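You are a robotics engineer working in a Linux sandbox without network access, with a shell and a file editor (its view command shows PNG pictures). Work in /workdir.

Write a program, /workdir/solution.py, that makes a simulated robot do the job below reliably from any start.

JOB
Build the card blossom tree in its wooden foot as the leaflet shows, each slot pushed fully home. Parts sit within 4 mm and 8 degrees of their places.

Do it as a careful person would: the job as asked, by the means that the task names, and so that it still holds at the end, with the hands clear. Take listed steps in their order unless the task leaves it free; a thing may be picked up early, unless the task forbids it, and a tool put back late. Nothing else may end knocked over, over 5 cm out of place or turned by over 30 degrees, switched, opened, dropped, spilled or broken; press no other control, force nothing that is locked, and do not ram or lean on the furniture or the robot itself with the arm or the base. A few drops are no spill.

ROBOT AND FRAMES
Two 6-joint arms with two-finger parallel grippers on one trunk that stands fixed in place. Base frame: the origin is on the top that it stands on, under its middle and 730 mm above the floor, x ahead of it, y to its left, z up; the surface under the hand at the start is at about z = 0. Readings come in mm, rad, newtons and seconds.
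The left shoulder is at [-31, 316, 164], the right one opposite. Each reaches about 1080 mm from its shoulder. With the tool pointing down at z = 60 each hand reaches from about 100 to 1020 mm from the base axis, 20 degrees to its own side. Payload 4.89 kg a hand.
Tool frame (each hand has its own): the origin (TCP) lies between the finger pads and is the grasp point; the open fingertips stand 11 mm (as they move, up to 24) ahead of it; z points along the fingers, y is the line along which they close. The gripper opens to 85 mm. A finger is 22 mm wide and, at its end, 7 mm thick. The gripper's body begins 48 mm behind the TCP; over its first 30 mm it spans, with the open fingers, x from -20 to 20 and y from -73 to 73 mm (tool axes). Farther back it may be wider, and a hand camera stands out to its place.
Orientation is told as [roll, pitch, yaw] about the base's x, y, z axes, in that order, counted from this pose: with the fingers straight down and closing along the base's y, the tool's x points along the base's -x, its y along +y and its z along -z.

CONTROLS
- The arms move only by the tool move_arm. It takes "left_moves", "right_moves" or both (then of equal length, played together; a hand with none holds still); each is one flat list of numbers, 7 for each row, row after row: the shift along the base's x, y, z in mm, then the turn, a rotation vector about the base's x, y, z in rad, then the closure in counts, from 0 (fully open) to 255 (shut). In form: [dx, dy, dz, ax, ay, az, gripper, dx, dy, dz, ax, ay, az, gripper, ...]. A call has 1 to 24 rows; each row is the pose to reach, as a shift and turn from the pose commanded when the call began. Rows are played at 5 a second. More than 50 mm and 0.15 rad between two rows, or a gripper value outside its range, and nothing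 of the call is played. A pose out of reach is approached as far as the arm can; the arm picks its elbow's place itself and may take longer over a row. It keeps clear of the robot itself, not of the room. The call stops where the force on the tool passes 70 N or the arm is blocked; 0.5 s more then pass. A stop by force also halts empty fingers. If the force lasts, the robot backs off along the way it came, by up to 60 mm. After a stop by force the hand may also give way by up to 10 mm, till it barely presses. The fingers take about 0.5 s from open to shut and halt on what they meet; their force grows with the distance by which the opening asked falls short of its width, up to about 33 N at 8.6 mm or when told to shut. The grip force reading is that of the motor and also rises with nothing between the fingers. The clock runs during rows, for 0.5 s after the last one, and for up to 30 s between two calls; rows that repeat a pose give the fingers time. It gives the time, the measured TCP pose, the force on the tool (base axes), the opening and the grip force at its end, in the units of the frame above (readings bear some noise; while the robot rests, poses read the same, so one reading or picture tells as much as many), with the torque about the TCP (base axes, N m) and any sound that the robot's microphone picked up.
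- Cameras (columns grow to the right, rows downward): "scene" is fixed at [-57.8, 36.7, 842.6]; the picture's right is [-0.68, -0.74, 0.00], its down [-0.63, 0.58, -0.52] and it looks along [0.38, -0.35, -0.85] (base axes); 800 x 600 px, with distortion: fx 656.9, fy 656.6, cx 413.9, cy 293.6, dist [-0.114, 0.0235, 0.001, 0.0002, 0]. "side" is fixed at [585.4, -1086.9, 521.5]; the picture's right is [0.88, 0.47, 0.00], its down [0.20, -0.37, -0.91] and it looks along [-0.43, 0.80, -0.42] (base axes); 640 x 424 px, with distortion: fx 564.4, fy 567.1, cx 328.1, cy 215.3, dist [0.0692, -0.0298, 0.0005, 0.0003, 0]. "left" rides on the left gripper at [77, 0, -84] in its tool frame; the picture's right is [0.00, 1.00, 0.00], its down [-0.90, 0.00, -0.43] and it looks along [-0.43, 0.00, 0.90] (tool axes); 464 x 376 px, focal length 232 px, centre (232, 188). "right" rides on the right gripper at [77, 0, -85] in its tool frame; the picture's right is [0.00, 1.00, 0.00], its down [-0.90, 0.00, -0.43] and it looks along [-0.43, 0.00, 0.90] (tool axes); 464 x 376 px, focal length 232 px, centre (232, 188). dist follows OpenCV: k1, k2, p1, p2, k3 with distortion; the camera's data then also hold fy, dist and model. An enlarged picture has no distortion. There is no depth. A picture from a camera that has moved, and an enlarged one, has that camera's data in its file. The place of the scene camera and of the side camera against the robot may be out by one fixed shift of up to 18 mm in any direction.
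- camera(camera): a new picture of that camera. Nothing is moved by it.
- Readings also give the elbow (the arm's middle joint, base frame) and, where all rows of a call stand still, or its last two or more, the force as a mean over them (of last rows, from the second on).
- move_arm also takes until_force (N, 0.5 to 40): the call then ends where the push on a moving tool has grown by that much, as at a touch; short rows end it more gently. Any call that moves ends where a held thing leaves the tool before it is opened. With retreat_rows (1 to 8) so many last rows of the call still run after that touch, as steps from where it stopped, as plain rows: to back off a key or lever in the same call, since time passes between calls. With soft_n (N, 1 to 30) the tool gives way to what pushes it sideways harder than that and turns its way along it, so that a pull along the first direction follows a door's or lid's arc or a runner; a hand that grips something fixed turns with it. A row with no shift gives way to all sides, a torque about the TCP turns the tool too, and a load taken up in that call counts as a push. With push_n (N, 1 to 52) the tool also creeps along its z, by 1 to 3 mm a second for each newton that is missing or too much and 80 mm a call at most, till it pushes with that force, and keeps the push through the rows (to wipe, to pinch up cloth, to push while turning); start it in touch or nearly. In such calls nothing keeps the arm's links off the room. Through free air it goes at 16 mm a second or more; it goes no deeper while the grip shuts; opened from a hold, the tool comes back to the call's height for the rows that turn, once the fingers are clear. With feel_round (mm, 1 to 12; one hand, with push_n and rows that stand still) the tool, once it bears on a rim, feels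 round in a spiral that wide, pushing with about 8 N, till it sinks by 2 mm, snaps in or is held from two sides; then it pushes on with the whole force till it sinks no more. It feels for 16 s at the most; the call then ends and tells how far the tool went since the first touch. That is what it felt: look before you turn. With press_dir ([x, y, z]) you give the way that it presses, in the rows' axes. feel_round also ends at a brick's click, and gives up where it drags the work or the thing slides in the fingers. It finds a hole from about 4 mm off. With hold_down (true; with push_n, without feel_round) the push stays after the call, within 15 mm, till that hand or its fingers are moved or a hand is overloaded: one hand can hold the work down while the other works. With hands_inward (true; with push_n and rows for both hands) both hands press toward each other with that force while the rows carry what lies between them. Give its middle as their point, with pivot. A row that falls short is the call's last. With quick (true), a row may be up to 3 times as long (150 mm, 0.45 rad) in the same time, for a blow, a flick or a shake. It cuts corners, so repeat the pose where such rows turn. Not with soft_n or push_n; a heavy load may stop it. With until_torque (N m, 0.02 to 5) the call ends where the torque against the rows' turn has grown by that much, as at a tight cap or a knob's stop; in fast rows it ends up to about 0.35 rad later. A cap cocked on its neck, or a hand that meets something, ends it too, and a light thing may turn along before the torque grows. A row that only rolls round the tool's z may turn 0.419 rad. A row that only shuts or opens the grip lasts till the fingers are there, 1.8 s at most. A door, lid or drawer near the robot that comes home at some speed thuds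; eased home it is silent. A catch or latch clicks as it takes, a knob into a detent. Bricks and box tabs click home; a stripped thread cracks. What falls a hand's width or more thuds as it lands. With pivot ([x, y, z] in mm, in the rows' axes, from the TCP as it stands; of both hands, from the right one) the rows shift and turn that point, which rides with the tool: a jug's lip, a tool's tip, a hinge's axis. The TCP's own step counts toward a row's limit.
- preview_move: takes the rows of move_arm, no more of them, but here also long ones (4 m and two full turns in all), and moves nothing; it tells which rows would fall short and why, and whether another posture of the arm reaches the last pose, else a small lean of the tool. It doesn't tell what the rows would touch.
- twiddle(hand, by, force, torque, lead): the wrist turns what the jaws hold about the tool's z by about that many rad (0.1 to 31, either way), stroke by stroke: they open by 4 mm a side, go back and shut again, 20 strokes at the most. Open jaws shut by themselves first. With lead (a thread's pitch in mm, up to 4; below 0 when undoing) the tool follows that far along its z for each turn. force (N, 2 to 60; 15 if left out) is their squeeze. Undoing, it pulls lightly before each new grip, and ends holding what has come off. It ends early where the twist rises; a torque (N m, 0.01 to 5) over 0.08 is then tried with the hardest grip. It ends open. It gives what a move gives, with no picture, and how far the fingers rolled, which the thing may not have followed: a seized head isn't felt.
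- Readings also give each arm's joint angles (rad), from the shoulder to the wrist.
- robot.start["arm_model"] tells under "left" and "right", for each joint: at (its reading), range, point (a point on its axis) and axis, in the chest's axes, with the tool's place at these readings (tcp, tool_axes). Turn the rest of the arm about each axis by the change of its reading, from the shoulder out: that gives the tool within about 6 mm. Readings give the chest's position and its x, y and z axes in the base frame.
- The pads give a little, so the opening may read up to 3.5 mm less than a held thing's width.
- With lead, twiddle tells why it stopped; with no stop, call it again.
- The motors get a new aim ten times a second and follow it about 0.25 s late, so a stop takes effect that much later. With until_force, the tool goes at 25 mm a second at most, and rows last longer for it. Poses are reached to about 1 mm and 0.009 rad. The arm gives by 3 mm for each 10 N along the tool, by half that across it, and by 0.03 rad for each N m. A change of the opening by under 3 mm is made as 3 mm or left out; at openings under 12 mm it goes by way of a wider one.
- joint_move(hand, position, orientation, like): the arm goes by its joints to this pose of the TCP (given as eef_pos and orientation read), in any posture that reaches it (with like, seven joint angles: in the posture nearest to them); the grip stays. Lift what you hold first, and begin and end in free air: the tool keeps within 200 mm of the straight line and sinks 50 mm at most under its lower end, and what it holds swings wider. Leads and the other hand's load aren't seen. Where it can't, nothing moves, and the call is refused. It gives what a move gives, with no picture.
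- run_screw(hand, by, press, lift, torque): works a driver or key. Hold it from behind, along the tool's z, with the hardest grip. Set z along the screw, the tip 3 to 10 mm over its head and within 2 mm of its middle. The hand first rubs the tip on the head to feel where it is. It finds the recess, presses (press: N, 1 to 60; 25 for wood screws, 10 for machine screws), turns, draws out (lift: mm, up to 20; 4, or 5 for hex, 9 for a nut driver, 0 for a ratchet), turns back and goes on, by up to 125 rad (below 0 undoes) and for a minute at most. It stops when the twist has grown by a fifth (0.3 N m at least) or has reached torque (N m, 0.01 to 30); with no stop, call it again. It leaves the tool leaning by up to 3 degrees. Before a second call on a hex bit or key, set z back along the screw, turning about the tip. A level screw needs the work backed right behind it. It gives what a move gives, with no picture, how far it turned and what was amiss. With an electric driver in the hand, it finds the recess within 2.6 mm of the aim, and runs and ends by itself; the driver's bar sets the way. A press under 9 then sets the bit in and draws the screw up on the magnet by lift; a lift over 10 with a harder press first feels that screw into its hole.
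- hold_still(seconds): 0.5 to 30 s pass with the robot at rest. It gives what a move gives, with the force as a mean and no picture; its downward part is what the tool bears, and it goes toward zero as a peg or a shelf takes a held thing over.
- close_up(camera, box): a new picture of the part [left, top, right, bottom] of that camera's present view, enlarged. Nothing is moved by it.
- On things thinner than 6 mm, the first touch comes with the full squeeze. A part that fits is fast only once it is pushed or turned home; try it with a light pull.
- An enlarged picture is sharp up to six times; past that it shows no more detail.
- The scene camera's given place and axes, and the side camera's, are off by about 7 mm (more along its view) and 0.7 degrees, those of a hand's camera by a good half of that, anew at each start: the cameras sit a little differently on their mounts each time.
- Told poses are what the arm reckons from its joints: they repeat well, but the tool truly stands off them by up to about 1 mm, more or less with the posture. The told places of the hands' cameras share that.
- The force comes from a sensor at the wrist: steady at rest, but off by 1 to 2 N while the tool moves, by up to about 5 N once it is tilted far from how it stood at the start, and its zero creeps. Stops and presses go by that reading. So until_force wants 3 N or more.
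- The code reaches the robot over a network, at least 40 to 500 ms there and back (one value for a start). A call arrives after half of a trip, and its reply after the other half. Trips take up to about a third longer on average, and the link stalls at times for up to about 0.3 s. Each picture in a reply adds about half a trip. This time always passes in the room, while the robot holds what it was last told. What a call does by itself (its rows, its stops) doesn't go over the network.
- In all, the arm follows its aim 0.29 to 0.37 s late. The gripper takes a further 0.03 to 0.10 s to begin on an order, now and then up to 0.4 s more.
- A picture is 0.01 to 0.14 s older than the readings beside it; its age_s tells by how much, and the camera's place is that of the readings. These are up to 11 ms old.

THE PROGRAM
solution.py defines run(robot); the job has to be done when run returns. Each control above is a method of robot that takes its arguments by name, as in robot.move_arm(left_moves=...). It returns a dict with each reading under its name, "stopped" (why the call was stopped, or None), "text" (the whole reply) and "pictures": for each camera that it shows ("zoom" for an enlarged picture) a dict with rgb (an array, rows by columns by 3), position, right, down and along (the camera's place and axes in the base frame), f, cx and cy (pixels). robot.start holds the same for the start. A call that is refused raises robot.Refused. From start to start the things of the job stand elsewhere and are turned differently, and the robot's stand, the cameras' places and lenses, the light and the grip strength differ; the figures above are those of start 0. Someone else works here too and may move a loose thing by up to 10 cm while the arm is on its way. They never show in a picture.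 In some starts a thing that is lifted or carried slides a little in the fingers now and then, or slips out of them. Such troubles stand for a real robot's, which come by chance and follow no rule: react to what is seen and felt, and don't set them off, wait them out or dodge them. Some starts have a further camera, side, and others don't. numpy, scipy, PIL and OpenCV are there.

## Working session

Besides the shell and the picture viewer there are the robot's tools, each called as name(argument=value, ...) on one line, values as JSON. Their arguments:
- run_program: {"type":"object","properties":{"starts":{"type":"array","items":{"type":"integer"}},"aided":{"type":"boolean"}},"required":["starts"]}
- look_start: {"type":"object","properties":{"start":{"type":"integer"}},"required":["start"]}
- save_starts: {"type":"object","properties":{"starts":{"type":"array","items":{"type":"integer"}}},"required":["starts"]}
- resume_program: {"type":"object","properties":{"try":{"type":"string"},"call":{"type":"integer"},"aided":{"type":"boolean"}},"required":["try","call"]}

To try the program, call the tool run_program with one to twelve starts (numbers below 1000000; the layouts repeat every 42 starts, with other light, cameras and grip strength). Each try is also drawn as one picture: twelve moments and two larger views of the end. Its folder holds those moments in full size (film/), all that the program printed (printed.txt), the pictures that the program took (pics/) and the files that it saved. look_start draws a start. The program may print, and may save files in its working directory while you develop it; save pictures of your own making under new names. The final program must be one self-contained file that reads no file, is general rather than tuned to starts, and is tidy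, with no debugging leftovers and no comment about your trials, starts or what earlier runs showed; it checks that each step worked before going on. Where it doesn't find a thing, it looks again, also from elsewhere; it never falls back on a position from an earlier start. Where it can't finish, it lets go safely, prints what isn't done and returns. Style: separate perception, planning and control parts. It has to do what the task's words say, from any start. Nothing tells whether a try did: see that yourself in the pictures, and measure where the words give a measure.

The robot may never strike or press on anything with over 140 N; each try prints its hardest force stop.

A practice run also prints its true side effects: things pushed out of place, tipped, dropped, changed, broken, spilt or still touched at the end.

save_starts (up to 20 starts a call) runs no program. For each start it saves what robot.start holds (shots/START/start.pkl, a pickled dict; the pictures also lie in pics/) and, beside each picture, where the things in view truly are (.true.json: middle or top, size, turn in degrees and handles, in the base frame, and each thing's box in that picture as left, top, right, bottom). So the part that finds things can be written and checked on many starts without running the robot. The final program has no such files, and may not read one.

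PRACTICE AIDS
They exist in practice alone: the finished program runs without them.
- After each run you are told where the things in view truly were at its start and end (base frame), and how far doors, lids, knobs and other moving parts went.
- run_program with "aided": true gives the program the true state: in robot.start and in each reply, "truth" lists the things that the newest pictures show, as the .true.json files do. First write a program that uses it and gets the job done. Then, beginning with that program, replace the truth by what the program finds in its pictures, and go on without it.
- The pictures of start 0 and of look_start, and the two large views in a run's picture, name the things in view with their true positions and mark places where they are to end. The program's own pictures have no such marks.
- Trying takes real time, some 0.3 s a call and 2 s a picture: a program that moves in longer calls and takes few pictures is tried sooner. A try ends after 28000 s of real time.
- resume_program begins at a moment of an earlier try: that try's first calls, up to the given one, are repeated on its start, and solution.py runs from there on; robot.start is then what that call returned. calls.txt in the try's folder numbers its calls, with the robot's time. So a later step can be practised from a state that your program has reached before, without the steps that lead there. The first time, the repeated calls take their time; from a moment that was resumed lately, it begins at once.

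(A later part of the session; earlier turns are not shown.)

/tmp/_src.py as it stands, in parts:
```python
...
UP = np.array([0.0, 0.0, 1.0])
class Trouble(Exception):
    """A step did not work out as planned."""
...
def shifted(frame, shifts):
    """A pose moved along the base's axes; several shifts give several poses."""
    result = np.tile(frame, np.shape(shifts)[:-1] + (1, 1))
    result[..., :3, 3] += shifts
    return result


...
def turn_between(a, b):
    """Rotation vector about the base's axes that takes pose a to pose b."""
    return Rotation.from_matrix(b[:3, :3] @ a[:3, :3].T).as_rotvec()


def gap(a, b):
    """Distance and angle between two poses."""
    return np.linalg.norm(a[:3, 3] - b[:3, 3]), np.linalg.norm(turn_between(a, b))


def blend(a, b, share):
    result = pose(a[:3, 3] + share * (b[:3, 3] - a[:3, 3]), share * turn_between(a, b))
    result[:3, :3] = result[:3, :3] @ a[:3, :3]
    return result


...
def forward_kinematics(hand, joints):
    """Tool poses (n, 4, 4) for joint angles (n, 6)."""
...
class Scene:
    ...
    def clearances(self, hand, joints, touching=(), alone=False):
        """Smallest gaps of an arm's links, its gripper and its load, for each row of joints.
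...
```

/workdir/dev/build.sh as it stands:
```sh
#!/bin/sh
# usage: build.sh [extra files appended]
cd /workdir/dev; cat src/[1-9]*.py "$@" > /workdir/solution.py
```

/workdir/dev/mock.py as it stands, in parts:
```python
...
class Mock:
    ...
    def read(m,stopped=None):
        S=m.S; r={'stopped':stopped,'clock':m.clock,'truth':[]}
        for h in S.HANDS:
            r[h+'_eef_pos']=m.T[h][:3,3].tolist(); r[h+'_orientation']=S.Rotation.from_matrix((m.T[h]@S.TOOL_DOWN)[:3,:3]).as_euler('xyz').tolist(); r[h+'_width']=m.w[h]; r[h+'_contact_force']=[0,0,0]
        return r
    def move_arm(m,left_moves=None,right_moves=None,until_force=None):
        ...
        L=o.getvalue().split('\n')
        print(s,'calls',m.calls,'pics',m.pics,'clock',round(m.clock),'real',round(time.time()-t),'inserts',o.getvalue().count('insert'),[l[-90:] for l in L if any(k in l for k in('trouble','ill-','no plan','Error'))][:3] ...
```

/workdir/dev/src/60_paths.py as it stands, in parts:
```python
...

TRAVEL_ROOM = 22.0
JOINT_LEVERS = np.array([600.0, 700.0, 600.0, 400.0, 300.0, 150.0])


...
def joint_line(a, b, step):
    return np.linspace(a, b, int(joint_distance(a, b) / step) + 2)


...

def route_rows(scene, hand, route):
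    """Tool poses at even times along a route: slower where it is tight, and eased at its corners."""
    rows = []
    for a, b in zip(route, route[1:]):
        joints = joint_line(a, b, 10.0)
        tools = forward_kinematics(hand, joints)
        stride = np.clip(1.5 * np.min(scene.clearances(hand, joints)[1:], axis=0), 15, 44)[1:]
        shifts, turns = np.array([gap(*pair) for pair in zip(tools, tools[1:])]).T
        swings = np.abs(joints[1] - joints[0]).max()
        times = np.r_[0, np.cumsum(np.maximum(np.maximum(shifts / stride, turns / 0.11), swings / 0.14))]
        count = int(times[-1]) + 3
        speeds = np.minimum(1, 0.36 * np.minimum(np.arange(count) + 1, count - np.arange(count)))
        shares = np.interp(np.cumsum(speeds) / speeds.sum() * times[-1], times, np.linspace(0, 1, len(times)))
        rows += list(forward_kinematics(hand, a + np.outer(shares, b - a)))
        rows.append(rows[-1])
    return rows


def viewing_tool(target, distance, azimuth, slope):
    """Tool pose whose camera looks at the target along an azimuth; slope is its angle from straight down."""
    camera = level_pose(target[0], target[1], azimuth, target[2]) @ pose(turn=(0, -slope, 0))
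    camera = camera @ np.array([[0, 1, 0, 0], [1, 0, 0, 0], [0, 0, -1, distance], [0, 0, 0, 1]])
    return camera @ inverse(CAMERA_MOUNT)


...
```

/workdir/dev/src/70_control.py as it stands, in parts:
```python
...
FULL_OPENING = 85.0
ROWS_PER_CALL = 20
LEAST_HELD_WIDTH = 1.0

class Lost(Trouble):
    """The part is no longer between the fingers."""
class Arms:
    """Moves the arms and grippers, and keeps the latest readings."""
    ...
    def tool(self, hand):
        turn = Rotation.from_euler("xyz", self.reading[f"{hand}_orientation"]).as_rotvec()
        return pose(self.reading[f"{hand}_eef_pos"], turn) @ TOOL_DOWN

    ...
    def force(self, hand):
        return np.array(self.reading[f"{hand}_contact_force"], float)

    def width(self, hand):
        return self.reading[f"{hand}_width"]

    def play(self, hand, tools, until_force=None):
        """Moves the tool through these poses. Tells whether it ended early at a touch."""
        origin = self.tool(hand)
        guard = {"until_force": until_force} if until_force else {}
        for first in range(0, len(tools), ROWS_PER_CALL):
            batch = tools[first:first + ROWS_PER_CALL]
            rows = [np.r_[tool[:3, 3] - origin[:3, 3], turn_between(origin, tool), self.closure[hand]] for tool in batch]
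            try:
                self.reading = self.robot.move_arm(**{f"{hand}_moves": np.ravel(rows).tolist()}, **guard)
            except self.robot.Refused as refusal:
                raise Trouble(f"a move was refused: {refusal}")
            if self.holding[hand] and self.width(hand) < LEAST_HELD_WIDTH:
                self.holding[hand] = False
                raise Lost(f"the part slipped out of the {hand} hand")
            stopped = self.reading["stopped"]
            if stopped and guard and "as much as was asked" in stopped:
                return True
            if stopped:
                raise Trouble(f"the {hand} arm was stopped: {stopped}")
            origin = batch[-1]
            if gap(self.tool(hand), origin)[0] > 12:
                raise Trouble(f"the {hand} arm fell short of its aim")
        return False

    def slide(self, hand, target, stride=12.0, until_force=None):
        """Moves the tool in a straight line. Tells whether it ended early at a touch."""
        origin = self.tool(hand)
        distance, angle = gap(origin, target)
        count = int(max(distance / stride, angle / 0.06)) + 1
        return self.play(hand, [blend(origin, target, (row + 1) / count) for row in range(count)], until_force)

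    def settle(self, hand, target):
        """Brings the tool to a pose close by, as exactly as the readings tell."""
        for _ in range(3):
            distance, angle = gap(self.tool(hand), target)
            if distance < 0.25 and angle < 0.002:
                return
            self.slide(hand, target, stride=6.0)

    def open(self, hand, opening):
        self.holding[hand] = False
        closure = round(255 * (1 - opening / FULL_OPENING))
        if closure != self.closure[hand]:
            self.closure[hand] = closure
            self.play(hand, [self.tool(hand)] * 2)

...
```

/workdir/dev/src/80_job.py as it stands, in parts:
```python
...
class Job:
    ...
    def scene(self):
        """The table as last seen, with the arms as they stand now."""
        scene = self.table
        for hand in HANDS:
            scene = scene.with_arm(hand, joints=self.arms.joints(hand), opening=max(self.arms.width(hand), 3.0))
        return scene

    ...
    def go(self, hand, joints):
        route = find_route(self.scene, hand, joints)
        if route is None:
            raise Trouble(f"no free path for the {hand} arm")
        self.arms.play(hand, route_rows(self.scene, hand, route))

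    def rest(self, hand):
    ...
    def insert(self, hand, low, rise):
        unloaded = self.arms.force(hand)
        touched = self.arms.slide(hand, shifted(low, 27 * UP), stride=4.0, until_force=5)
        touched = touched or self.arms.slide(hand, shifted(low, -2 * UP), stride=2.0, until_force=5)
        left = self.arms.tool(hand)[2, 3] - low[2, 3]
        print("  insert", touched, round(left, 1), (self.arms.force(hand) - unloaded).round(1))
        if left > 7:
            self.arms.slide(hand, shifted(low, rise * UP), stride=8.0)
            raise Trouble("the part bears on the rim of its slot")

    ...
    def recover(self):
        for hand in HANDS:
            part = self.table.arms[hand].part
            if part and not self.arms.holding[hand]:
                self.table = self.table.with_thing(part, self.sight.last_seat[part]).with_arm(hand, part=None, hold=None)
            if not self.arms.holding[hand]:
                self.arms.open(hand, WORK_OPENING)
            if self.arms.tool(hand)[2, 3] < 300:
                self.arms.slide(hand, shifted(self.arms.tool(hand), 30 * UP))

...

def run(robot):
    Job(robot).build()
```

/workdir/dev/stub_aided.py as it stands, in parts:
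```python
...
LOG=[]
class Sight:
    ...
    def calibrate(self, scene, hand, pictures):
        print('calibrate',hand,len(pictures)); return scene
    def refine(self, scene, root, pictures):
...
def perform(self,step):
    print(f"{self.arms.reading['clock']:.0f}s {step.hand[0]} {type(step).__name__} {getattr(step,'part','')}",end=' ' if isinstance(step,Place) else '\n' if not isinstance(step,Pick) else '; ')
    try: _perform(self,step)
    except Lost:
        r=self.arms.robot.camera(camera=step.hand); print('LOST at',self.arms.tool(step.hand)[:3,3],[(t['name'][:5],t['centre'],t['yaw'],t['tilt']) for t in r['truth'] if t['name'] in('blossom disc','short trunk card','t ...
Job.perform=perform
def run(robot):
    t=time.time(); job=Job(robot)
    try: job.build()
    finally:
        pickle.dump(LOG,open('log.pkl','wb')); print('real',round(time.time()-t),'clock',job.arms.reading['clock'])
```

resume_program(try="014_start31", call=87)

```text
start 31: the program ran to its end; ended at 227 s after 0 calls; force stops 0; side effects: none; picture: runs/017_start31/film.png
truly, at the start (base frame, mm): tree foot middle [232.0, -357.0, 16.0], turned -2.0 degrees; short trunk card middle [179.0, -591.0, 93.0], turned -58.0 degrees; tall trunk card middle [239.0, -554.0, 113.0], turned -58.0 degrees; blossom disc middle [137.0, -226.0, 35.0], turned -75.0 degrees; blossom disc middle [173.0, -216.0, 35.0], turned -75.0 degrees; blossom disc middle [210.0, -206.0, 35.0], turned -75.0 degrees; blossom disc middle [247.0, -196.0, 35.0], turned -75.0 degrees; blossom disc middle [283.0, -186.0, 35.0], turned -75.0 degrees; blossom disc middle [244.0, -81.0, 35.0], turned -72.0 degrees; blossom disc middle [280.0, -70.0, 35.0], turned -72.0 degrees; blossom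 disc middle [316.0, -58.0, 35.0], turned -72.0 degrees; blossom disc middle [353.0, -47.0, 35.0], turned -72.0 degrees; trunk stand middle [208.0, -573.0, 15.0], turned -58.0 degrees; leaflet middle [526.0, -345.0, 133.0], turned -83.0 degrees; middle post middle [325.0, 43.0, 72.0], turned 90.0 degrees; leaflet middle [524.0, 283.0, 133.0], turned -90.0 degrees
truly, at the end (base frame, mm): tree foot middle [233.0, -327.0, 16.0], turned -2.0 degrees; short trunk card middle [210.0, -572.0, 93.0], turned -58.0 degrees; tall trunk card middle [268.0, -536.0, 113.0], turned -58.0 degrees; blossom disc middle [137.0, -226.0, 35.0], turned -75.0 degrees; blossom disc middle [173.0, -216.0, 35.0], turned -75.0 degrees; blossom disc middle [210.0, -206.0, 35.0], turned -75.0 degrees; blossom disc middle [247.0, -196.0, 35.0], turned -75.0 degrees; blossom disc middle [283.0, -186.0, 35.0], turned -75.0 degrees; blossom disc middle [244.0, -81.0, 35.0], turned -72.0 degrees; blossom disc middle [280.0, -70.0, 35.0], turned -72.0 degrees; blossom disc middle [316.0, -58.0, 35.0], turned -72.0 degrees; blossom disc middle [353.0, -47.0, 35.0], turned -72.0 degrees; trunk stand middle [240.0, -554.0, 15.0], turned -58.0 degrees; leaflet middle [526.0, -345.0, 133.0], turned -83.0 degrees; blossom rack middle [210.0, -206.0, 12.0], turned -75.0 degrees
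['clock: 226.8', 'left_eef_pos: [237.3, -462.4, 366.1]', 'left_orientation: [-0.003, 0.442, 2.12]', 'left_contact_force: [-0.1, 0.1, -1.0]', 'left_ft_torque: [-0.06, -0.06, 0.03]', 'left_width: 17.1', 'left_grip_force: 0.1', 'left_joint angles: [1.25, 0.867, 0.0, 0.435, 1.733, 1.67, -2.934]', 'left_elbow: [155.1, 110.1, 439.1]', "left joints allow a turn about the tool's z of: [0.0, -5.934]"]
```

```bash
cd /workdir/dev; python - <<'EOF'
p='src/60_paths.py'; s=open(p).read()
a=s.index("def route_rows("); b=s.index("def viewing_tool(")
s=s[:a]+'''def route_legs(scene, hand, route):
    """A route as legs of tool poses at even times: slower where it is tight, and eased at both ends."""
    for a, b in zip(route, route[1:]):
        joints = joint_line(a, b, 10.0)
        tools = forward_kinematics(hand, joints)
        stride = np.clip(1.6 * np.min(scene.clearances(hand, joints)[1:], axis=0), 18, 46)[1:]
        shifts, turns = np.array([gap(*pair) for pair in zip(tools, tools[1:])]).T
        swings = np.abs(joints[1] - joints[0]).max()
        times = np.r_[0, np.cumsum(np.maximum(np.maximum(shifts / stride, turns / 0.125), swings / 0.15))]
        legs = int(times[-1] / (ROWS_PER_CALL - 3)) + 1
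        count = int(times[-1] / legs) + 3
        speeds = np.minimum(1, 0.36 * np.minimum(np.arange(count) + 1, count - np.arange(count)))
        for leg in range(legs):
            moments = (leg + np.cumsum(speeds) / speeds.sum()) * times[-1] / legs
            shares = np.interp(moments, times, np.linspace(0, 1, len(times)))
            yield forward_kinematics(hand, a + np.outer(shares, b - a))


'''+s[b:]
s=s.replace("TRAVEL_ROOM = 22.0\n","TRAVEL_ROOM = 22.0\nROWS_PER_CALL = 23\n")
open(p,'w').write(s)
p='src/70_control.py'; s=open(p).read()
a=s.index("    def play("); b=s.index("    def settle(")
s=s[:a]+'''    def play(self, hand, tools, until_force=None):
        """Moves the tool through these poses in one call. Tells whether it ended early at a touch."""
        origin = self.tool(hand)
        rows = [np.r_[tool[:3, 3] - origin[:3, 3], turn_between(origin, tool), self.closure[hand]] for tool in tools]
        guard = {"until_force": until_force} if until_force else {}
        try:
            self.reading = self.robot.move_arm(**{f"{hand}_moves": np.ravel(rows).tolist()}, **guard)
        except self.robot.Refused as refusal:
            raise Trouble(f"a move was refused: {refusal}")
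        if self.holding[hand] and self.width(hand) < LEAST_HELD_WIDTH:
            self.holding[hand] = False
            raise Lost(f"the part slipped out of the {hand} hand")
        stopped = self.reading["stopped"]
        if stopped and guard and "as much as was asked" in stopped:
            return True
        if stopped:
            raise Trouble(f"the {hand} arm was stopped: {stopped}")
        if gap(self.tool(hand), tools[-1])[0] > 20:
            raise Trouble(f"the {hand} arm fell short of its aim")
        return False

    def slide(self, hand, target, stride=12.0, until_force=None):
        """Moves the tool in a straight line. Tells whether it ended early at a touch."""
        origin = self.tool(hand)
        distance, angle = gap(origin, target)
        count = int(max(distance / stride, angle / 0.06)) + 1
        tools = [blend(origin, target, (row + 1) / count) for row in range(count)]
        return any(self.play(hand, tools[first:first + ROWS_PER_CALL], until_force)
                   for first in range(0, count, ROWS_PER_CALL))

'''+s[b:]
s=s.replace("ROWS_PER_CALL = 20\n","")
open(p,'w').write(s)
p='src/80_job.py'; s=open(p).read()
s=s.replace('''        self.arms.play(hand, route_rows(self.scene, hand, route))
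''','''        for leg in route_legs(self.scene, hand, route):
            self.arms.play(hand, leg)
''')
s=s.replace("self.arms.slide(hand, shifted(self.arms.tool(hand), 30 * UP))","self.arms.slide(hand, shifted(self.arms.tool(hand), 20 * UP))")
open(p,'w').write(s)
p='stub_aided.py'; s=open(p).read()
s=s.replace("def run(robot):",'''MOVES=[]
_play=Arms.play
def play(self,hand,tools,until_force=None):
    import sys
    before=self.tool(hand)
    try: return _play(self,hand,tools,until_force)
    finally:
        r=self.reading; f=sys._getframe(1); names=[]
        while f and len(names)<5: names.append(f.f_code.co_name); f=f.f_back
        MOVES.append(dict(hand=hand,before=before,aim=tools[-1],n=len(tools),got=self.tool(hand),force=self.force(hand),torque=r.get(hand+'_ft_torque'),width=self.width(hand),stopped=r['stopped'],clock=r['clock'],by=names,text=[l for l in r.get('text','').split('\\n') if not l.startswith(('left','right','chest','clock'))],truth=r.get('truth'),part=self.holding[hand]))
Arms.play=play
def run(robot):''').replace("pickle.dump(LOG,open('log.pkl','wb'));","pickle.dump(LOG,open('log.pkl','wb')); pickle.dump(MOVES,open('moves.pkl','wb'));")
s=s.replace('''print('LOST at',self.arms.tool(step.hand)[:3,3],[(t['name'][:5],t['centre'],t['yaw'],t['tilt']) for t in r['truth'] if t['name'] in('blossom disc','short trunk card','tall trunk card')]); raise''','''print('LOST at',self.arms.tool(step.hand)[:3,3],[(t['name'][:5],t['centre'],t['yaw'],t['tilt']) for t in r['truth'] if t['name'] in('blossom disc','short trunk card','tall trunk card') and t['tilt']>2]); raise''')
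s=s.replace('''    print(f"{self.arms.reading['clock']:.0f}s {step.hand[0]} {type(step).__name__} {getattr(step,'part','')}",end=' ' if isinstance(step,Place) else '\\n' if not isinstance(step,Pick) else '; ')''','''    if not isinstance(step,Place): print(f"{step.hand[0]}:{getattr(step,'part','push')}",end=' ')''')
s=s.replace("print('calibrate',hand,len(pictures)); ","")
open(p,'w').write(s)
p='src/80_job.py'; s=open(p).read()
s=s.replace('''print("  insert", touched, round(left, 1), (self.arms.force(hand) - unloaded).round(1))''','''print("in", round(left, 1), end="; ")''')
open(p,'w').write(s)
EOF
sed -i "s/count('insert')/count('in ')/" mock.py; ./build.sh stub_aided.py; python mock.py 31 35
```

```text
31 calls 187 pics 47 clock 481 real 26 inserts 11 [] []
35 calls 165 pics 43 clock 412 real 39 inserts 11 [] []
```

run_program(starts=[31,2,27,35,20,40,14,28], aided=true)

```text
start 31: the program crashed; ended at 228 s after 89 calls; force stops 0; side effects: none; picture: runs/018_start31/film.png
truly, at the start (base frame, mm): tree foot middle [232.0, -357.0, 16.0], turned -2.0 degrees; short trunk card middle [179.0, -591.0, 93.0], turned -58.0 degrees; tall trunk card middle [239.0, -554.0, 113.0], turned -58.0 degrees; blossom disc middle [137.0, -226.0, 35.0], turned -75.0 degrees; blossom disc middle [173.0, -216.0, 35.0], turned -75.0 degrees; blossom disc middle [210.0, -206.0, 35.0], turned -75.0 degrees; blossom disc middle [247.0, -196.0, 35.0], turned -75.0 degrees; blossom disc middle [283.0, -186.0, 35.0], turned -75.0 degrees; blossom disc middle [244.0, -81.0, 35.0], turned -72.0 degrees; blossom disc middle [280.0, -70.0, 35.0], turned -72.0 degrees; blossom disc middle [316.0, -58.0, 35.0], turned -72.0 degrees; blossom disc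 middle [353.0, -47.0, 35.0], turned -72.0 degrees; trunk stand middle [208.0, -573.0, 15.0], turned -58.0 degrees; leaflet middle [526.0, -345.0, 133.0], turned -83.0 degrees; middle post middle [325.0, 43.0, 72.0], turned 90.0 degrees; leaflet middle [524.0, 283.0, 133.0], turned -90.0 degrees
truly, at the end (base frame, mm): tree foot middle [234.0, -327.0, 16.0], turned -2.0 degrees; short trunk card middle [210.0, -573.0, 93.0], turned -58.0 degrees; tall trunk card middle [271.0, -535.0, 113.0], turned -58.0 degrees; blossom disc middle [137.0, -226.0, 35.0], turned -75.0 degrees; blossom disc middle [173.0, -216.0, 35.0], turned -75.0 degrees; blossom disc middle [210.0, -206.0, 35.0], turned -75.0 degrees; blossom disc middle [247.0, -196.0, 35.0], turned -75.0 degrees; blossom disc middle [283.0, -186.0, 35.0], turned -75.0 degrees; blossom disc middle [244.0, -81.0, 35.0], turned -72.0 degrees; blossom disc middle [280.0, -70.0, 35.0], turned -72.0 degrees; blossom disc middle [316.0, -58.0, 35.0], turned -72.0 degrees; blossom disc middle [353.0, -47.0, 35.0], turned -72.0 degrees; trunk stand middle [240.0, -555.0, 15.0], turned -58.0 degrees; leaflet middle [526.0, -345.0, 133.0], turned -83.0 degrees; blossom rack middle [210.0, -206.0, 12.0], turned -75.0 degrees
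ution.py", line 1404, in perform
    try: _perform(self,step)
         ~~~~~~~~^^^^^^^^^^^
  File "solution.py", line 1292, in perform
    {Pick: self.pick, Place: self.place, PushFoot: self.push_foot, Drag: self.drag}[type(step)](step)
    ~~~~~~~~~~~~~~~~~~~~~~~~~~~~~~~~~~~~~~~~~~~~~~~~~~~~~~~~~~~~~~~~~~~~~~~~~~~~~~~~~~~~~~~~~~~^^^^^^
  File "solution.py", line 1232, in pick
    rise = self.take_hold(step.hand, step.part, step.grasp)
  File "solution.py", line 1220, in take_hold
    self.travel(hand, shifted(self.table.things[name].pose @ grasp.tool, rise * UP))
    ~~~~~~~~~~~^^^^^^^^^^^^^^^^^^^^^^^^^^^^^^^^^^^^^^^^^^^^^^^^^^^^^^^^^^^^^^^^^^^^^
  File "solution.py", line 1170, in travel
    self.go(hand, joints[0])
    ~~~~~~~^^^^^^^^^^^^^^^^^
  File "solution.py", line 1159, in go
    self.arms.play(hand, leg)
    ~~~~~~~~~~~~~~^^^^^^^^^^^
  File "solution.py", line 1413, in play
    try: return _play(self,hand,tools,until_force)
                ~~~~~^^^^^^^^^^^^^^^^^^^^^^^^^^^^^
  File "solution.py", line 1090, in play
    raise Trouble(f"the {hand} arm fell short of its aim")
<run_path>.Trouble: the left arm fell short of its aim

During handling of the above exception, another exception occurred:

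Traceback (most recent call last):
  File "solution.py", line 1421, in run
    try: job.build()
         ~~~~~~~~~^^
  File "solution.py", line 1319, in build
    self.recover()
    ~~~~~~~~~~~~^^
  File "solution.py", line 1302, in recover
    self.arms.slide(hand, shifted(self.arms.tool(hand), 20 * UP))
    ~~~~~~~~~~~~~~~^^^^^^^^^^^^^^^^^^^^^^^^^^^^^^^^^^^^^^^^^^^^^^
  File "solution.py", line 1099, in slide
    return any(self.play(hand, tools[first:first + ROWS_PER_CALL], until_force)
  File "solution.py", line 1099, in <genexpr>
    return any(self.play(hand, tools[first:first + ROWS_PER_CALL], until_force)
               ~~~~~~~~~^^^^^^^^^^^^^^^^^^^^^^^^^^^^^^^^^^^^^^^^^^^^^^^^^^^^^^^
  File "solution.py", line 1413, in play
    try: return _play(self,hand,tools,until_force)
                ~~~~~^^^^^^^^^^^^^^^^^^^^^^^^^^^^^
  File "solution.py", line 1090, in play
    raise Trouble(f"the {hand} arm fell short of its aim")
<run_path>.Trouble: the left arm fell short of its aim

start 2: the program ran to its end; ended at 158 s after 59 calls; force stops 0; side effects: none; picture: runs/018_start2/film.png
truly, at the start (base frame, mm): tree foot middle [205.0, -332.0, 16.0], turned -21.0 degrees; short trunk card middle [279.0, -546.0, 93.0], turned -90.0 degrees; tall trunk card middle [349.0, -545.0, 113.0], turned -90.0 degrees; blossom disc middle [74.0, -174.0, 35.0], turned -74.0 degrees; blossom disc middle [110.0, -164.0, 35.0], turned -74.0 degrees; blossom disc middle [147.0, -154.0, 35.0], turned -74.0 degrees; blossom disc middle [184.0, -143.0, 35.0], turned -74.0 degrees; blossom disc middle [220.0, -133.0, 35.0], turned -74.0 degrees; blossom disc middle [296.0, -92.0, 35.0], turned -78.0 degrees; blossom disc middle [333.0, -84.0, 35.0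], turned -78.0 degrees; blossom disc middle [370.0, -76.0, 35.0], turned -78.0 degrees; blossom disc middle [407.0, -68.0, 35.0], turned -78.0 degrees; leaflet middle [508.0, -371.0, 133.0], turned -84.0 degrees; blossom rack middle [351.0, -80.0, 12.0], turned -78.0 degrees; middle post middle [325.0, 93.0, 72.0], turned 90.0 degrees; brass collar middle [320.0, 163.0, 8.0], turned 90.0 degrees
truly, at the end (base frame, mm): tree foot middle [205.0, -332.0, 16.0], turned -21.0 degrees; short trunk card middle [279.0, -546.0, 93.0], turned -90.0 degrees; tall trunk card middle [349.0, -545.0, 113.0], turned -90.0 degrees; blossom disc middle [74.0, -174.0, 35.0], turned -74.0 degrees; blossom disc middle [110.0, -164.0, 35.0], turned -74.0 degrees; blossom disc middle [147.0, -154.0, 35.0], turned -74.0 degrees; blossom disc middle [184.0, -143.0, 35.0], turned -74.0 degrees; blossom disc middle [220.0, -133.0, 35.0], turned -74.0 degrees; blossom disc middle [296.0, -92.0, 35.0], turned -78.0 degrees; blossom disc middle [333.0, -84.0, 35.0], turned -78.0 degrees; blossom disc middle [370.0, -76.0, 35.0], turned -78.0 degrees; blossom disc middle [407.0, -68.0, 35.0], turned -78.0 degrees; trunk stand middle [313.0, -546.0, 15.0], turned -90.0 degrees; blossom rack middle [147.0, -154.0, 12.0], turned -74.0 degrees; leaflet middle [508.0, -371.0, 133.0], turned -84.0 degrees; blossom rack middle [351.0, -80.0, 12.0], turned -78.0 degrees
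l:push trouble: the left arm fell short of its aim
no plan
real 199 clock 157.7

start 27: the program ran to its end; ended at 601 s after 338 calls; force stops 0; side effects: none; picture: runs/018_start27/film.png
truly, at the start (base frame, mm): tree foot middle [295.0, -215.0, 16.0], turned 156.0 degrees; short trunk card middle [241.0, -472.0, 93.0], turned -97.0 degrees; tall trunk card middle [311.0, -481.0, 113.0], turned -97.0 degrees; blossom disc middle [99.0, 18.0, 35.0], turned -98.0 degrees; blossom disc middle [136.0, 12.0, 35.0], turned -98.0 degrees; blossom disc middle [174.0, 7.0, 35.0], turned -98.0 degrees; blossom disc middle [212.0, 1.0, 35.0], turned -98.0 degrees; blossom disc middle [249.0, -5.0, 35.0], turned -98.0 degrees; blossom disc middle [252.0, 147.0, 35.0], turned -84.0 degrees; blossom disc middle [290.0, 151.0, 35.0], turned -84.0 degrees; blossom disc middle [327.0, 155.0, 35.0], turned -84.0 degrees; blossom disc middle [365.0, 159.0, 35.0], turned -84.0 degrees; leaflet middle [564.0, -57.0, 133.0], turned -98.0 degrees; middle post middle [375.0, 243.0, 72.0], turned 90.0 degrees; trunk stand middle [275.0, -476.0, 15.0], turned -97.0 degrees; blossom rack middle [309.0, 153.0, 12.0], turned -84.0 degrees
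truly, at the end (base frame, mm): tree foot middle [295.0, -215.0, 16.0], turned 156.0 degrees; short trunk card middle [295.0, -215.0, 95.0], turned -25.0 degrees; tall trunk card middle [295.0, -215.0, 115.0], turned -114.0 degrees; blossom disc middle [337.0, -119.0, 137.0], turned -24.0 degrees; blossom disc middle [317.0, -164.0, 177.0], turned -24.0 degrees; blossom disc middle [245.0, -192.0, 177.0], turned -114.0 degrees; blossom disc middle [390.0, -258.0, 137.0], turned 66.0 degrees; blossom disc middle [295.0, -215.0, 217.0], turned -24.0 degrees; blossom disc middle [345.0, -238.0, 177.0], turned 66.0 degrees; blossom disc middle [252.0, -310.0, 137.0], turned -24.0 degrees; blossom disc middle [199.0, -171.0, 137.0], turned -115.0 degrees; blossom disc middle [272.0, -265.0, 177.0], turned 156.0 degrees
l:short in 18.1; trouble: the part bears on the rim of its slot
in -0.6; r:tall in -0.1; l:rack5.3 in -1.0; l:rack4.2 in -0.7; l:rack4.1 in 0.1; r:rack5.0 in -0.5; l:rack4.0 in -0.0; l:rack5.2 in 0.1; l:rack4.3 in 12.7; trouble: the part bears on the rim of its slot
in -0.1; l:rack5.1 in 0.6; l:rack5.4 in 0.9; real 842 clock 600.8

start 35: the program ran to its end; ended at 328 s after 138 calls; force stops 0; side effects: trunk low is still touched; trunk tall is still touched; picture: runs/018_start35/film.png
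truly, at the start (base frame, mm): tree foot middle [219.0, -260.0, 16.0], turned -5.0 degrees; short trunk card middle [186.0, -575.0, 93.0], turned -62.0 degrees; tall trunk card middle [248.0, -542.0, 113.0], turned -62.0 degrees; blossom disc middle [152.0, -114.0, 35.0], turned -82.0 degrees; blossom disc middle [189.0, -108.0, 35.0], turned -82.0 degrees; blossom disc middle [227.0, -103.0, 35.0], turned -82.0 degrees; blossom disc middle [265.0, -97.0, 35.0], turned -82.0 degrees; blossom disc middle [302.0, -92.0, 35.0], turned -82.0 degrees; blossom disc middle [116.0, -4.0, 35.0], turned -81.0 degrees; blossom disc middle [154.0, 2.0, 35.0], turned -81.0 degrees; blossom disc middle [191.0, 8.0, 35.0], turned -81.0 degrees; blossom disc middle [229.0, 14.0, 35.0], turned -81.0 degrees; leaflet middle [510.0, -276.0, 133.0], turned -83.0 degrees; middle post middle [325.0, 142.0, 72.0], turned 90.0 degrees; blossom rack middle [227.0, -103.0, 12.0], turned -82.0 degrees; blossom rack middle [173.0, 5.0, 12.0], turned -81.0 degrees
truly, at the end (base frame, mm): tree foot middle [219.0, -260.0, 16.0], turned -5.0 degrees; short trunk card middle [-150.0, -316.0, 550.0], turned -153.0 degrees; tall trunk card middle [-173.0, 329.0, 569.0], turned 154.0 degrees; blossom disc middle [152.0, -114.0, 35.0], turned -82.0 degrees; blossom disc middle [189.0, -108.0, 35.0], turned -82.0 degrees; blossom disc middle [227.0, -103.0, 35.0], turned -82.0 degrees; blossom disc middle [265.0, -97.0, 35.0], turned -82.0 degrees; blossom disc middle [302.0, -92.0, 35.0], turned -82.0 degrees; blossom disc middle [116.0, -4.0, 35.0], turned -81.0 degrees; blossom disc middle [154.0, 2.0, 35.0], turned -81.0 degrees; blossom disc middle [191.0, 8.0, 35.0], turned -81.0 degrees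; blossom disc middle [229.0, 14.0, 35.0], turned -81.0 degrees
l:tall r:short   HELD short [-5.8  1.6 -4.7] tilt 5 yaw 175.0 175
in 26.9; trouble: the part bears on the rim of its slot
  HELD short [-5.2  1.2 -5.2] tilt 5 yaw 175.0 175
in 22.5; trouble: the part bears on the rim of its slot
  HELD short [-5.2  1.  -4.1] tilt 5 yaw 175.0 175
in 22.3; trouble: the part bears on the rim of its slot
  HELD short [-6.1  1.3 -4.4] tilt 5 yaw 175.0 175
in 22.4; trouble: the part bears on the rim of its slot
  HELD short [-6.2  1.8 -4.4] tilt 5 yaw 175.0 175
in 22.3; trouble: the part bears on the rim of its slot
  HELD short [-5.5  1.  -4.9] tilt 5 yaw 175.0 175
in 22.2; trouble: the part bears on the rim of its slot
  HELD tall [0.1 0.6 0.7] tilt 10 yaw -46.0 -46
  HELD tall [0.1 0.6 0.7] tilt 10 yaw -137.0 -137
real 596 clock 327.5

start 20: the program crashed; ended at 246 s after 118 calls; force stops 0; side effects: trunk low on the floor; picture: runs/018_start20/film.png
truly, at the start (base frame, mm): tree foot middle [364.0, -454.0, 16.0], turned 60.0 degrees; short trunk card middle [134.0, -649.0, 93.0], turned -85.0 degrees; tall trunk card middle [204.0, -643.0, 113.0], turned -85.0 degrees; blossom disc middle [240.0, -316.0, 35.0], turned -89.0 degrees; blossom disc middle [278.0, -315.0, 35.0], turned -89.0 degrees; blossom disc middle [316.0, -315.0, 35.0], turned -89.0 degrees; blossom disc middle [354.0, -314.0, 35.0], turned -89.0 degrees; blossom disc middle [392.0, -314.0, 35.0], turned -89.0 degrees; blossom disc middle [330.0, -151.0, 35.0], turned -120.0 degrees; blossom disc middle [363.0, -170.0, 35.0], turned -120.0 degrees; blossom disc middle [396.0, -189.0, 35.0], turned -120.0 degrees; blossom disc middle [429.0, -207.0, 35.0], turned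 -120.0 degrees; middle post middle [375.0, -58.0, 72.0], turned 90.0 degrees; brass collar middle [370.0, 13.0, 8.0], turned 90.0 degrees; disc roll middle [375.0, 92.0, 24.0], turned 90.0 degrees; blossom rack middle [379.0, -179.0, 12.0], turned -120.0 degrees
truly, at the end (base frame, mm): tree foot middle [364.0, -454.0, 16.0], turned 60.0 degrees; short trunk card middle [-365.0, -442.0, -625.0], turned -170.0 degrees; tall trunk card middle [205.0, -644.0, 113.0], turned -85.0 degrees; blossom disc middle [240.0, -316.0, 35.0], turned -89.0 degrees; blossom disc middle [278.0, -315.0, 35.0], turned -89.0 degrees; blossom disc middle [316.0, -315.0, 35.0], turned -89.0 degrees; blossom disc middle [354.0, -314.0, 35.0], turned -89.0 degrees; blossom disc middle [392.0, -314.0, 35.0], turned -89.0 degrees; blossom disc middle [330.0, -151.0, 35.0], turned -120.0 degrees; blossom disc middle [363.0, -170.0, 35.0], turned -120.0 degrees; blossom disc middle [396.0, -189.0, 35.0], turned -120.0 degrees; blossom disc middle [429.0, -207.0, 35.0], turned -120.0 degrees
r:short   HELD short [  0.8   1.4 -23.8] tilt 1 yaw 60.0 60
in 24.0; trouble: the part bears on the rim of its slot
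  HELD short [  0.4  -0.3 -24.3] tilt 1 yaw 60.0 60
in 24.2; trouble: the part bears on the rim of its slot
  HELD short [  0.3  -0.1 -23.8] tilt 1 yaw 60.0 60
in 24.4; trouble: the part bears on the rim of its slot
  HELD short [ -0.    0.3 -23.6] tilt 0 yaw 60.0 60
in 24.2; trouble: the part bears on the rim of its slot
  HELD short [  1.    0.4 -23.5] tilt 1 yaw 60.0 60
in 24.2; trouble: the part bears on the rim of its slot
  HELD short [  0.5  -0.6 -24.3] tilt 1 yaw 60.0 60
in 24.0; trouble: the part bears on the rim of its slot
real 346 clock 245.4
Traceback (most recent call last):
  File "solution.py", line 1421, in run
    try: job.build()
         ~~~~~~~~~^^
  File "solution.py", line 1323, in build
    self.travel("left", tool)
    ~~~~~~~~~~~^^^^^^^^^^^^^^
  File "solution.py", line 1166, in travel
    self.rest(OTHER[hand])
    ~~~~~~~~~^^^^^^^^^^^^^
  File "solution.py", line 1163, in rest
    self.go(hand, np.r_[REST[:5], np.clip(self.arms.joints(hand)[5], -1.5, 1.5)])
    ~~~~~~~^^^^^^^^^^^^^^^^^^^^^^^^^^^^^^^^^^^^^^^^^^^^^^^^^^^^^^^^^^^^^^^^^^^^^^
  File "solution.py", line 1159, in go
    self.arms.play(hand, leg)
    ~~~~~~~~~~~~~~^^^^^^^^^^^
  File "solution.py", line 1413, in play
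    try: return _play(self,hand,tools,until_force)
                ~~~~~^^^^^^^^^^^^^^^^^^^^^^^^^^^^^
  File "solution.py", line 1083, in play
    raise Lost(f"the part slipped out of the {hand} hand")
<run_path>.Lost: the part slipped out of the right hand

start 40: the program ran to its end; ended at 140 s after 63 calls; force stops 0; side effects: none; picture: runs/018_start40/film.png
truly, at the start (base frame, mm): tree foot middle [222.0, -351.0, 16.0], turned 177.0 degrees; short trunk card middle [159.0, -592.0, 93.0], turned -105.0 degrees; tall trunk card middle [227.0, -611.0, 113.0], turned -105.0 degrees; blossom disc middle [240.0, -202.0, 35.0], turned -78.0 degrees; blossom disc middle [277.0, -194.0, 35.0], turned -78.0 degrees; blossom disc middle [315.0, -186.0, 35.0], turned -78.0 degrees; blossom disc middle [352.0, -178.0, 35.0], turned -78.0 degrees; blossom disc middle [389.0, -170.0, 35.0], turned -78.0 degrees; blossom disc middle [130.0, -65.0, 35.0], turned -91.0 degrees; blossom disc middle [168.0, -65.0, 35.0], turned -91.0 degrees; blossom disc middle [206.0, -66.0, 35.0], turned -91.0 degrees; blossom disc middle [244.0, -66.0, 35.0], turned -91.0 degrees; leaflet middle [613.0, -293.0, 133.0], turned -90.0 degrees; middle post middle [375.0, 93.0, 72.0], turned 90.0 degrees; blossom rack middle [315.0, -186.0, 12.0], turned -78.0 degrees; caddy knob middle [265.0, 83.0, 19.0], turned 90.0 degrees
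truly, at the end (base frame, mm): tree foot middle [222.0, -351.0, 16.0], turned 177.0 degrees; short trunk card middle [159.0, -592.0, 93.0], turned -105.0 degrees; tall trunk card middle [227.0, -611.0, 113.0], turned -105.0 degrees; blossom disc middle [240.0, -202.0, 35.0], turned -78.0 degrees; blossom disc middle [277.0, -194.0, 35.0], turned -78.0 degrees; blossom disc middle [315.0, -186.0, 35.0], turned -78.0 degrees; blossom disc middle [352.0, -178.0, 35.0], turned -78.0 degrees; blossom disc middle [389.0, -170.0, 35.0], turned -78.0 degrees; blossom disc middle [130.0, -65.0, 35.0], turned -91.0 degrees; blossom disc middle [168.0, -65.0, 35.0], turned -91.0 degrees; blossom disc middle [206.0, -66.0, 35.0], turned -91.0 degrees; blossom disc middle [244.0, -66.0, 35.0], turned -91.0 degrees; trunk stand middle [191.0, -601.0, 15.0], turned -105.0 degrees; blossom rack middle [315.0, -186.0, 12.0], turned -78.0 degrees; blossom rack middle [187.0, -66.0, 12.0], turned -91.0 degrees; leaflet middle [613.0, -293.0, 133.0], turned -90.0 degrees
l:push trouble: the left arm fell short of its aim
no plan
real 184 clock 139.9

start 14: the program ran to its end; ended at 333 s after 176 calls; force stops 0; side effects: blossom pink is still touched; picture: runs/018_start14/film.png
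truly, at the start (base frame, mm): tree foot middle [144.0, -157.0, 16.0], turned 13.0 degrees; short trunk card middle [296.0, -373.0, 93.0], turned -93.0 degrees; tall trunk card middle [367.0, -376.0, 113.0], turned -93.0 degrees; blossom disc middle [222.0, 35.0, 35.0], turned -106.0 degrees; blossom disc middle [259.0, 25.0, 35.0], turned -106.0 degrees; blossom disc middle [296.0, 14.0, 35.0], turned -106.0 degrees; blossom disc middle [332.0, 4.0, 35.0], turned -106.0 degrees; blossom disc middle [369.0, -6.0, 35.0], turned -106.0 degrees; blossom disc middle [256.0, 238.0, 35.0], turned -91.0 degrees; blossom disc middle [294.0, 238.0, 35.0], turned -91.0 degrees; blossom disc middle [332.0, 238.0, 35.0], turned -91.0 degrees; blossom disc middle [370.0, 237.0, 35.0], turned -91.0 degrees; leaflet middle [535.0, -79.0, 133.0], turned -94.0 degrees; middle post middle [375.0, 343.0, 72.0], turned 90.0 degrees; blossom rack middle [313.0, 238.0, 12.0], turned -91.0 degrees; brass collar middle [370.0, 413.0, 8.0], turned 90.0 degrees
truly, at the end (base frame, mm): tree foot middle [144.0, -157.0, 16.0], turned 13.0 degrees; short trunk card middle [144.0, -157.0, 95.0], turned 13.0 degrees; tall trunk card middle [144.0, -157.0, 115.0], turned 103.0 degrees; blossom disc middle [-154.0, 319.0, 623.0], turned -34.0 degrees; blossom disc middle [259.0, 25.0, 35.0], turned -106.0 degrees; blossom disc middle [295.0, 14.0, 35.0], turned -106.0 degrees; blossom disc middle [332.0, 4.0, 35.0], turned -106.0 degrees; blossom disc middle [368.0, -6.0, 35.0], turned -106.0 degrees; blossom disc middle [256.0, 238.0, 35.0], turned -91.0 degrees; blossom disc middle [294.0, 238.0, 35.0], turned -91.0 degrees; blossom disc middle [332.0, 238.0, 35.0], turned -91.0 degrees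; blossom disc middle [370.0, 237.0, 35.0], turned -91.0 degrees
l:short in 0.2; r:tall in 0.0; l:rack5.0 in 11.5; trouble: the part bears on the rim of its slot
in 10.9; trouble: the part bears on the rim of its slot
in 11.1; trouble: the part bears on the rim of its slot
in 11.6; trouble: the part bears on the rim of its slot
in 11.5; trouble: the part bears on the rim of its slot
in 11.2; trouble: the part bears on the rim of its slot
  HELD rack5.0 [-0.6 -0.2  0.8] tilt 20 yaw -137.0 -138
  HELD rack5.0 [0.2 0.6 1. ] tilt 20 yaw 46.0 46
real 516 clock 332.7

start 28: the program ran to its end; ended at 262 s after 153 calls; force stops 0; side effects: blossom pink is still touched; picture: runs/018_start28/film.png
truly, at the start (base frame, mm): tree foot middle [52.0, -221.0, 16.0], turned 142.0 degrees; short trunk card middle [345.0, -402.0, 93.0], turned -87.0 degrees; tall trunk card middle [415.0, -399.0, 113.0], turned -87.0 degrees; blossom disc middle [179.0, -19.0, 35.0], turned -114.0 degrees; blossom disc middle [213.0, -35.0, 35.0], turned -114.0 degrees; blossom disc middle [248.0, -50.0, 35.0], turned -114.0 degrees; blossom disc middle [283.0, -66.0, 35.0], turned -114.0 degrees; blossom disc middle [318.0, -81.0, 35.0], turned -114.0 degrees; blossom disc middle [288.0, 155.0, 35.0], turned -121.0 degrees; blossom disc middle [321.0, 135.0, 35.0], turned -121.0 degrees; blossom disc middle [353.0, 116.0, 35.0], turned -121.0 degrees; blossom disc middle [386.0, 96.0, 35.0], turned -121.0 degrees; trunk stand middle [378.0, -401.0, 15.0], turned -87.0 degrees; leaflet middle [583.0, -214.0, 133.0], turned -93.0 degrees; blossom rack middle [337.0, 126.0, 12.0], turned -121.0 degrees; middle post middle [375.0, 243.0, 72.0], turned 90.0 degrees
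truly, at the end (base frame, mm): tree foot middle [52.0, -221.0, 16.0], turned 142.0 degrees; short trunk card middle [52.0, -222.0, 95.0], turned -128.0 degrees; tall trunk card middle [52.0, -221.0, 115.0], turned 142.0 degrees; blossom disc middle [179.0, -19.0, 35.0], turned -114.0 degrees; blossom disc middle [213.0, -35.0, 35.0], turned -114.0 degrees; blossom disc middle [248.0, -50.0, 35.0], turned -114.0 degrees; blossom disc middle [283.0, -66.0, 35.0], turned -114.0 degrees; blossom disc middle [318.0, -81.0, 35.0], turned -114.0 degrees; blossom disc middle [288.0, 155.0, 35.0], turned -121.0 degrees; blossom disc middle [-154.0, 319.0, 623.0], turned -19.0 degrees; blossom disc middle [353.0, 116.0, 35.0], turned -121.0 degrees; blossom disc middle [386.0, 96.0, 35.0], turned -121.0 degrees
l:short in -0.2; l:tall in 0.2; l:rack4.1 in 11.5; trouble: the part bears on the rim of its slot
in 11.4; trouble: the part bears on the rim of its slot
in 10.7; trouble: the part bears on the rim of its slot
in 11.3; trouble: the part bears on the rim of its slot
in 10.6; trouble: the part bears on the rim of its slot
in 10.9; trouble: the part bears on the rim of its slot
  HELD rack4.1 [0.4 0.7 0.2] tilt 20 yaw 43.0 43
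real 437 clock 261.6
```

```bash
cd /workdir && ls && wc -l dev/src/* dev/*.py
```

```text
dev
pics
runs
shots
solution.py
start0
summ.py
summ2.py
   99 dev/src/10_geometry.py
  135 dev/src/20_kit.py
  134 dev/src/30_robot.py
  161 dev/src/40_scene.py
  117 dev/src/60_paths.py
  389 dev/src/65_job_plan.py
   86 dev/src/70_control.py
  209 dev/src/80_job.py
   42 dev/common.py
   61 dev/feas.py
   43 dev/lib0.py
   40 dev/mock.py
   13 dev/mont.py
   25 dev/outline.py
   93 dev/stub_aided.py
   11 dev/t_head.py
   11 dev/t_kin.py
   18 dev/t_plan.py
   19 dev/topview.py
   15 dev/util.py
 1721 total
```

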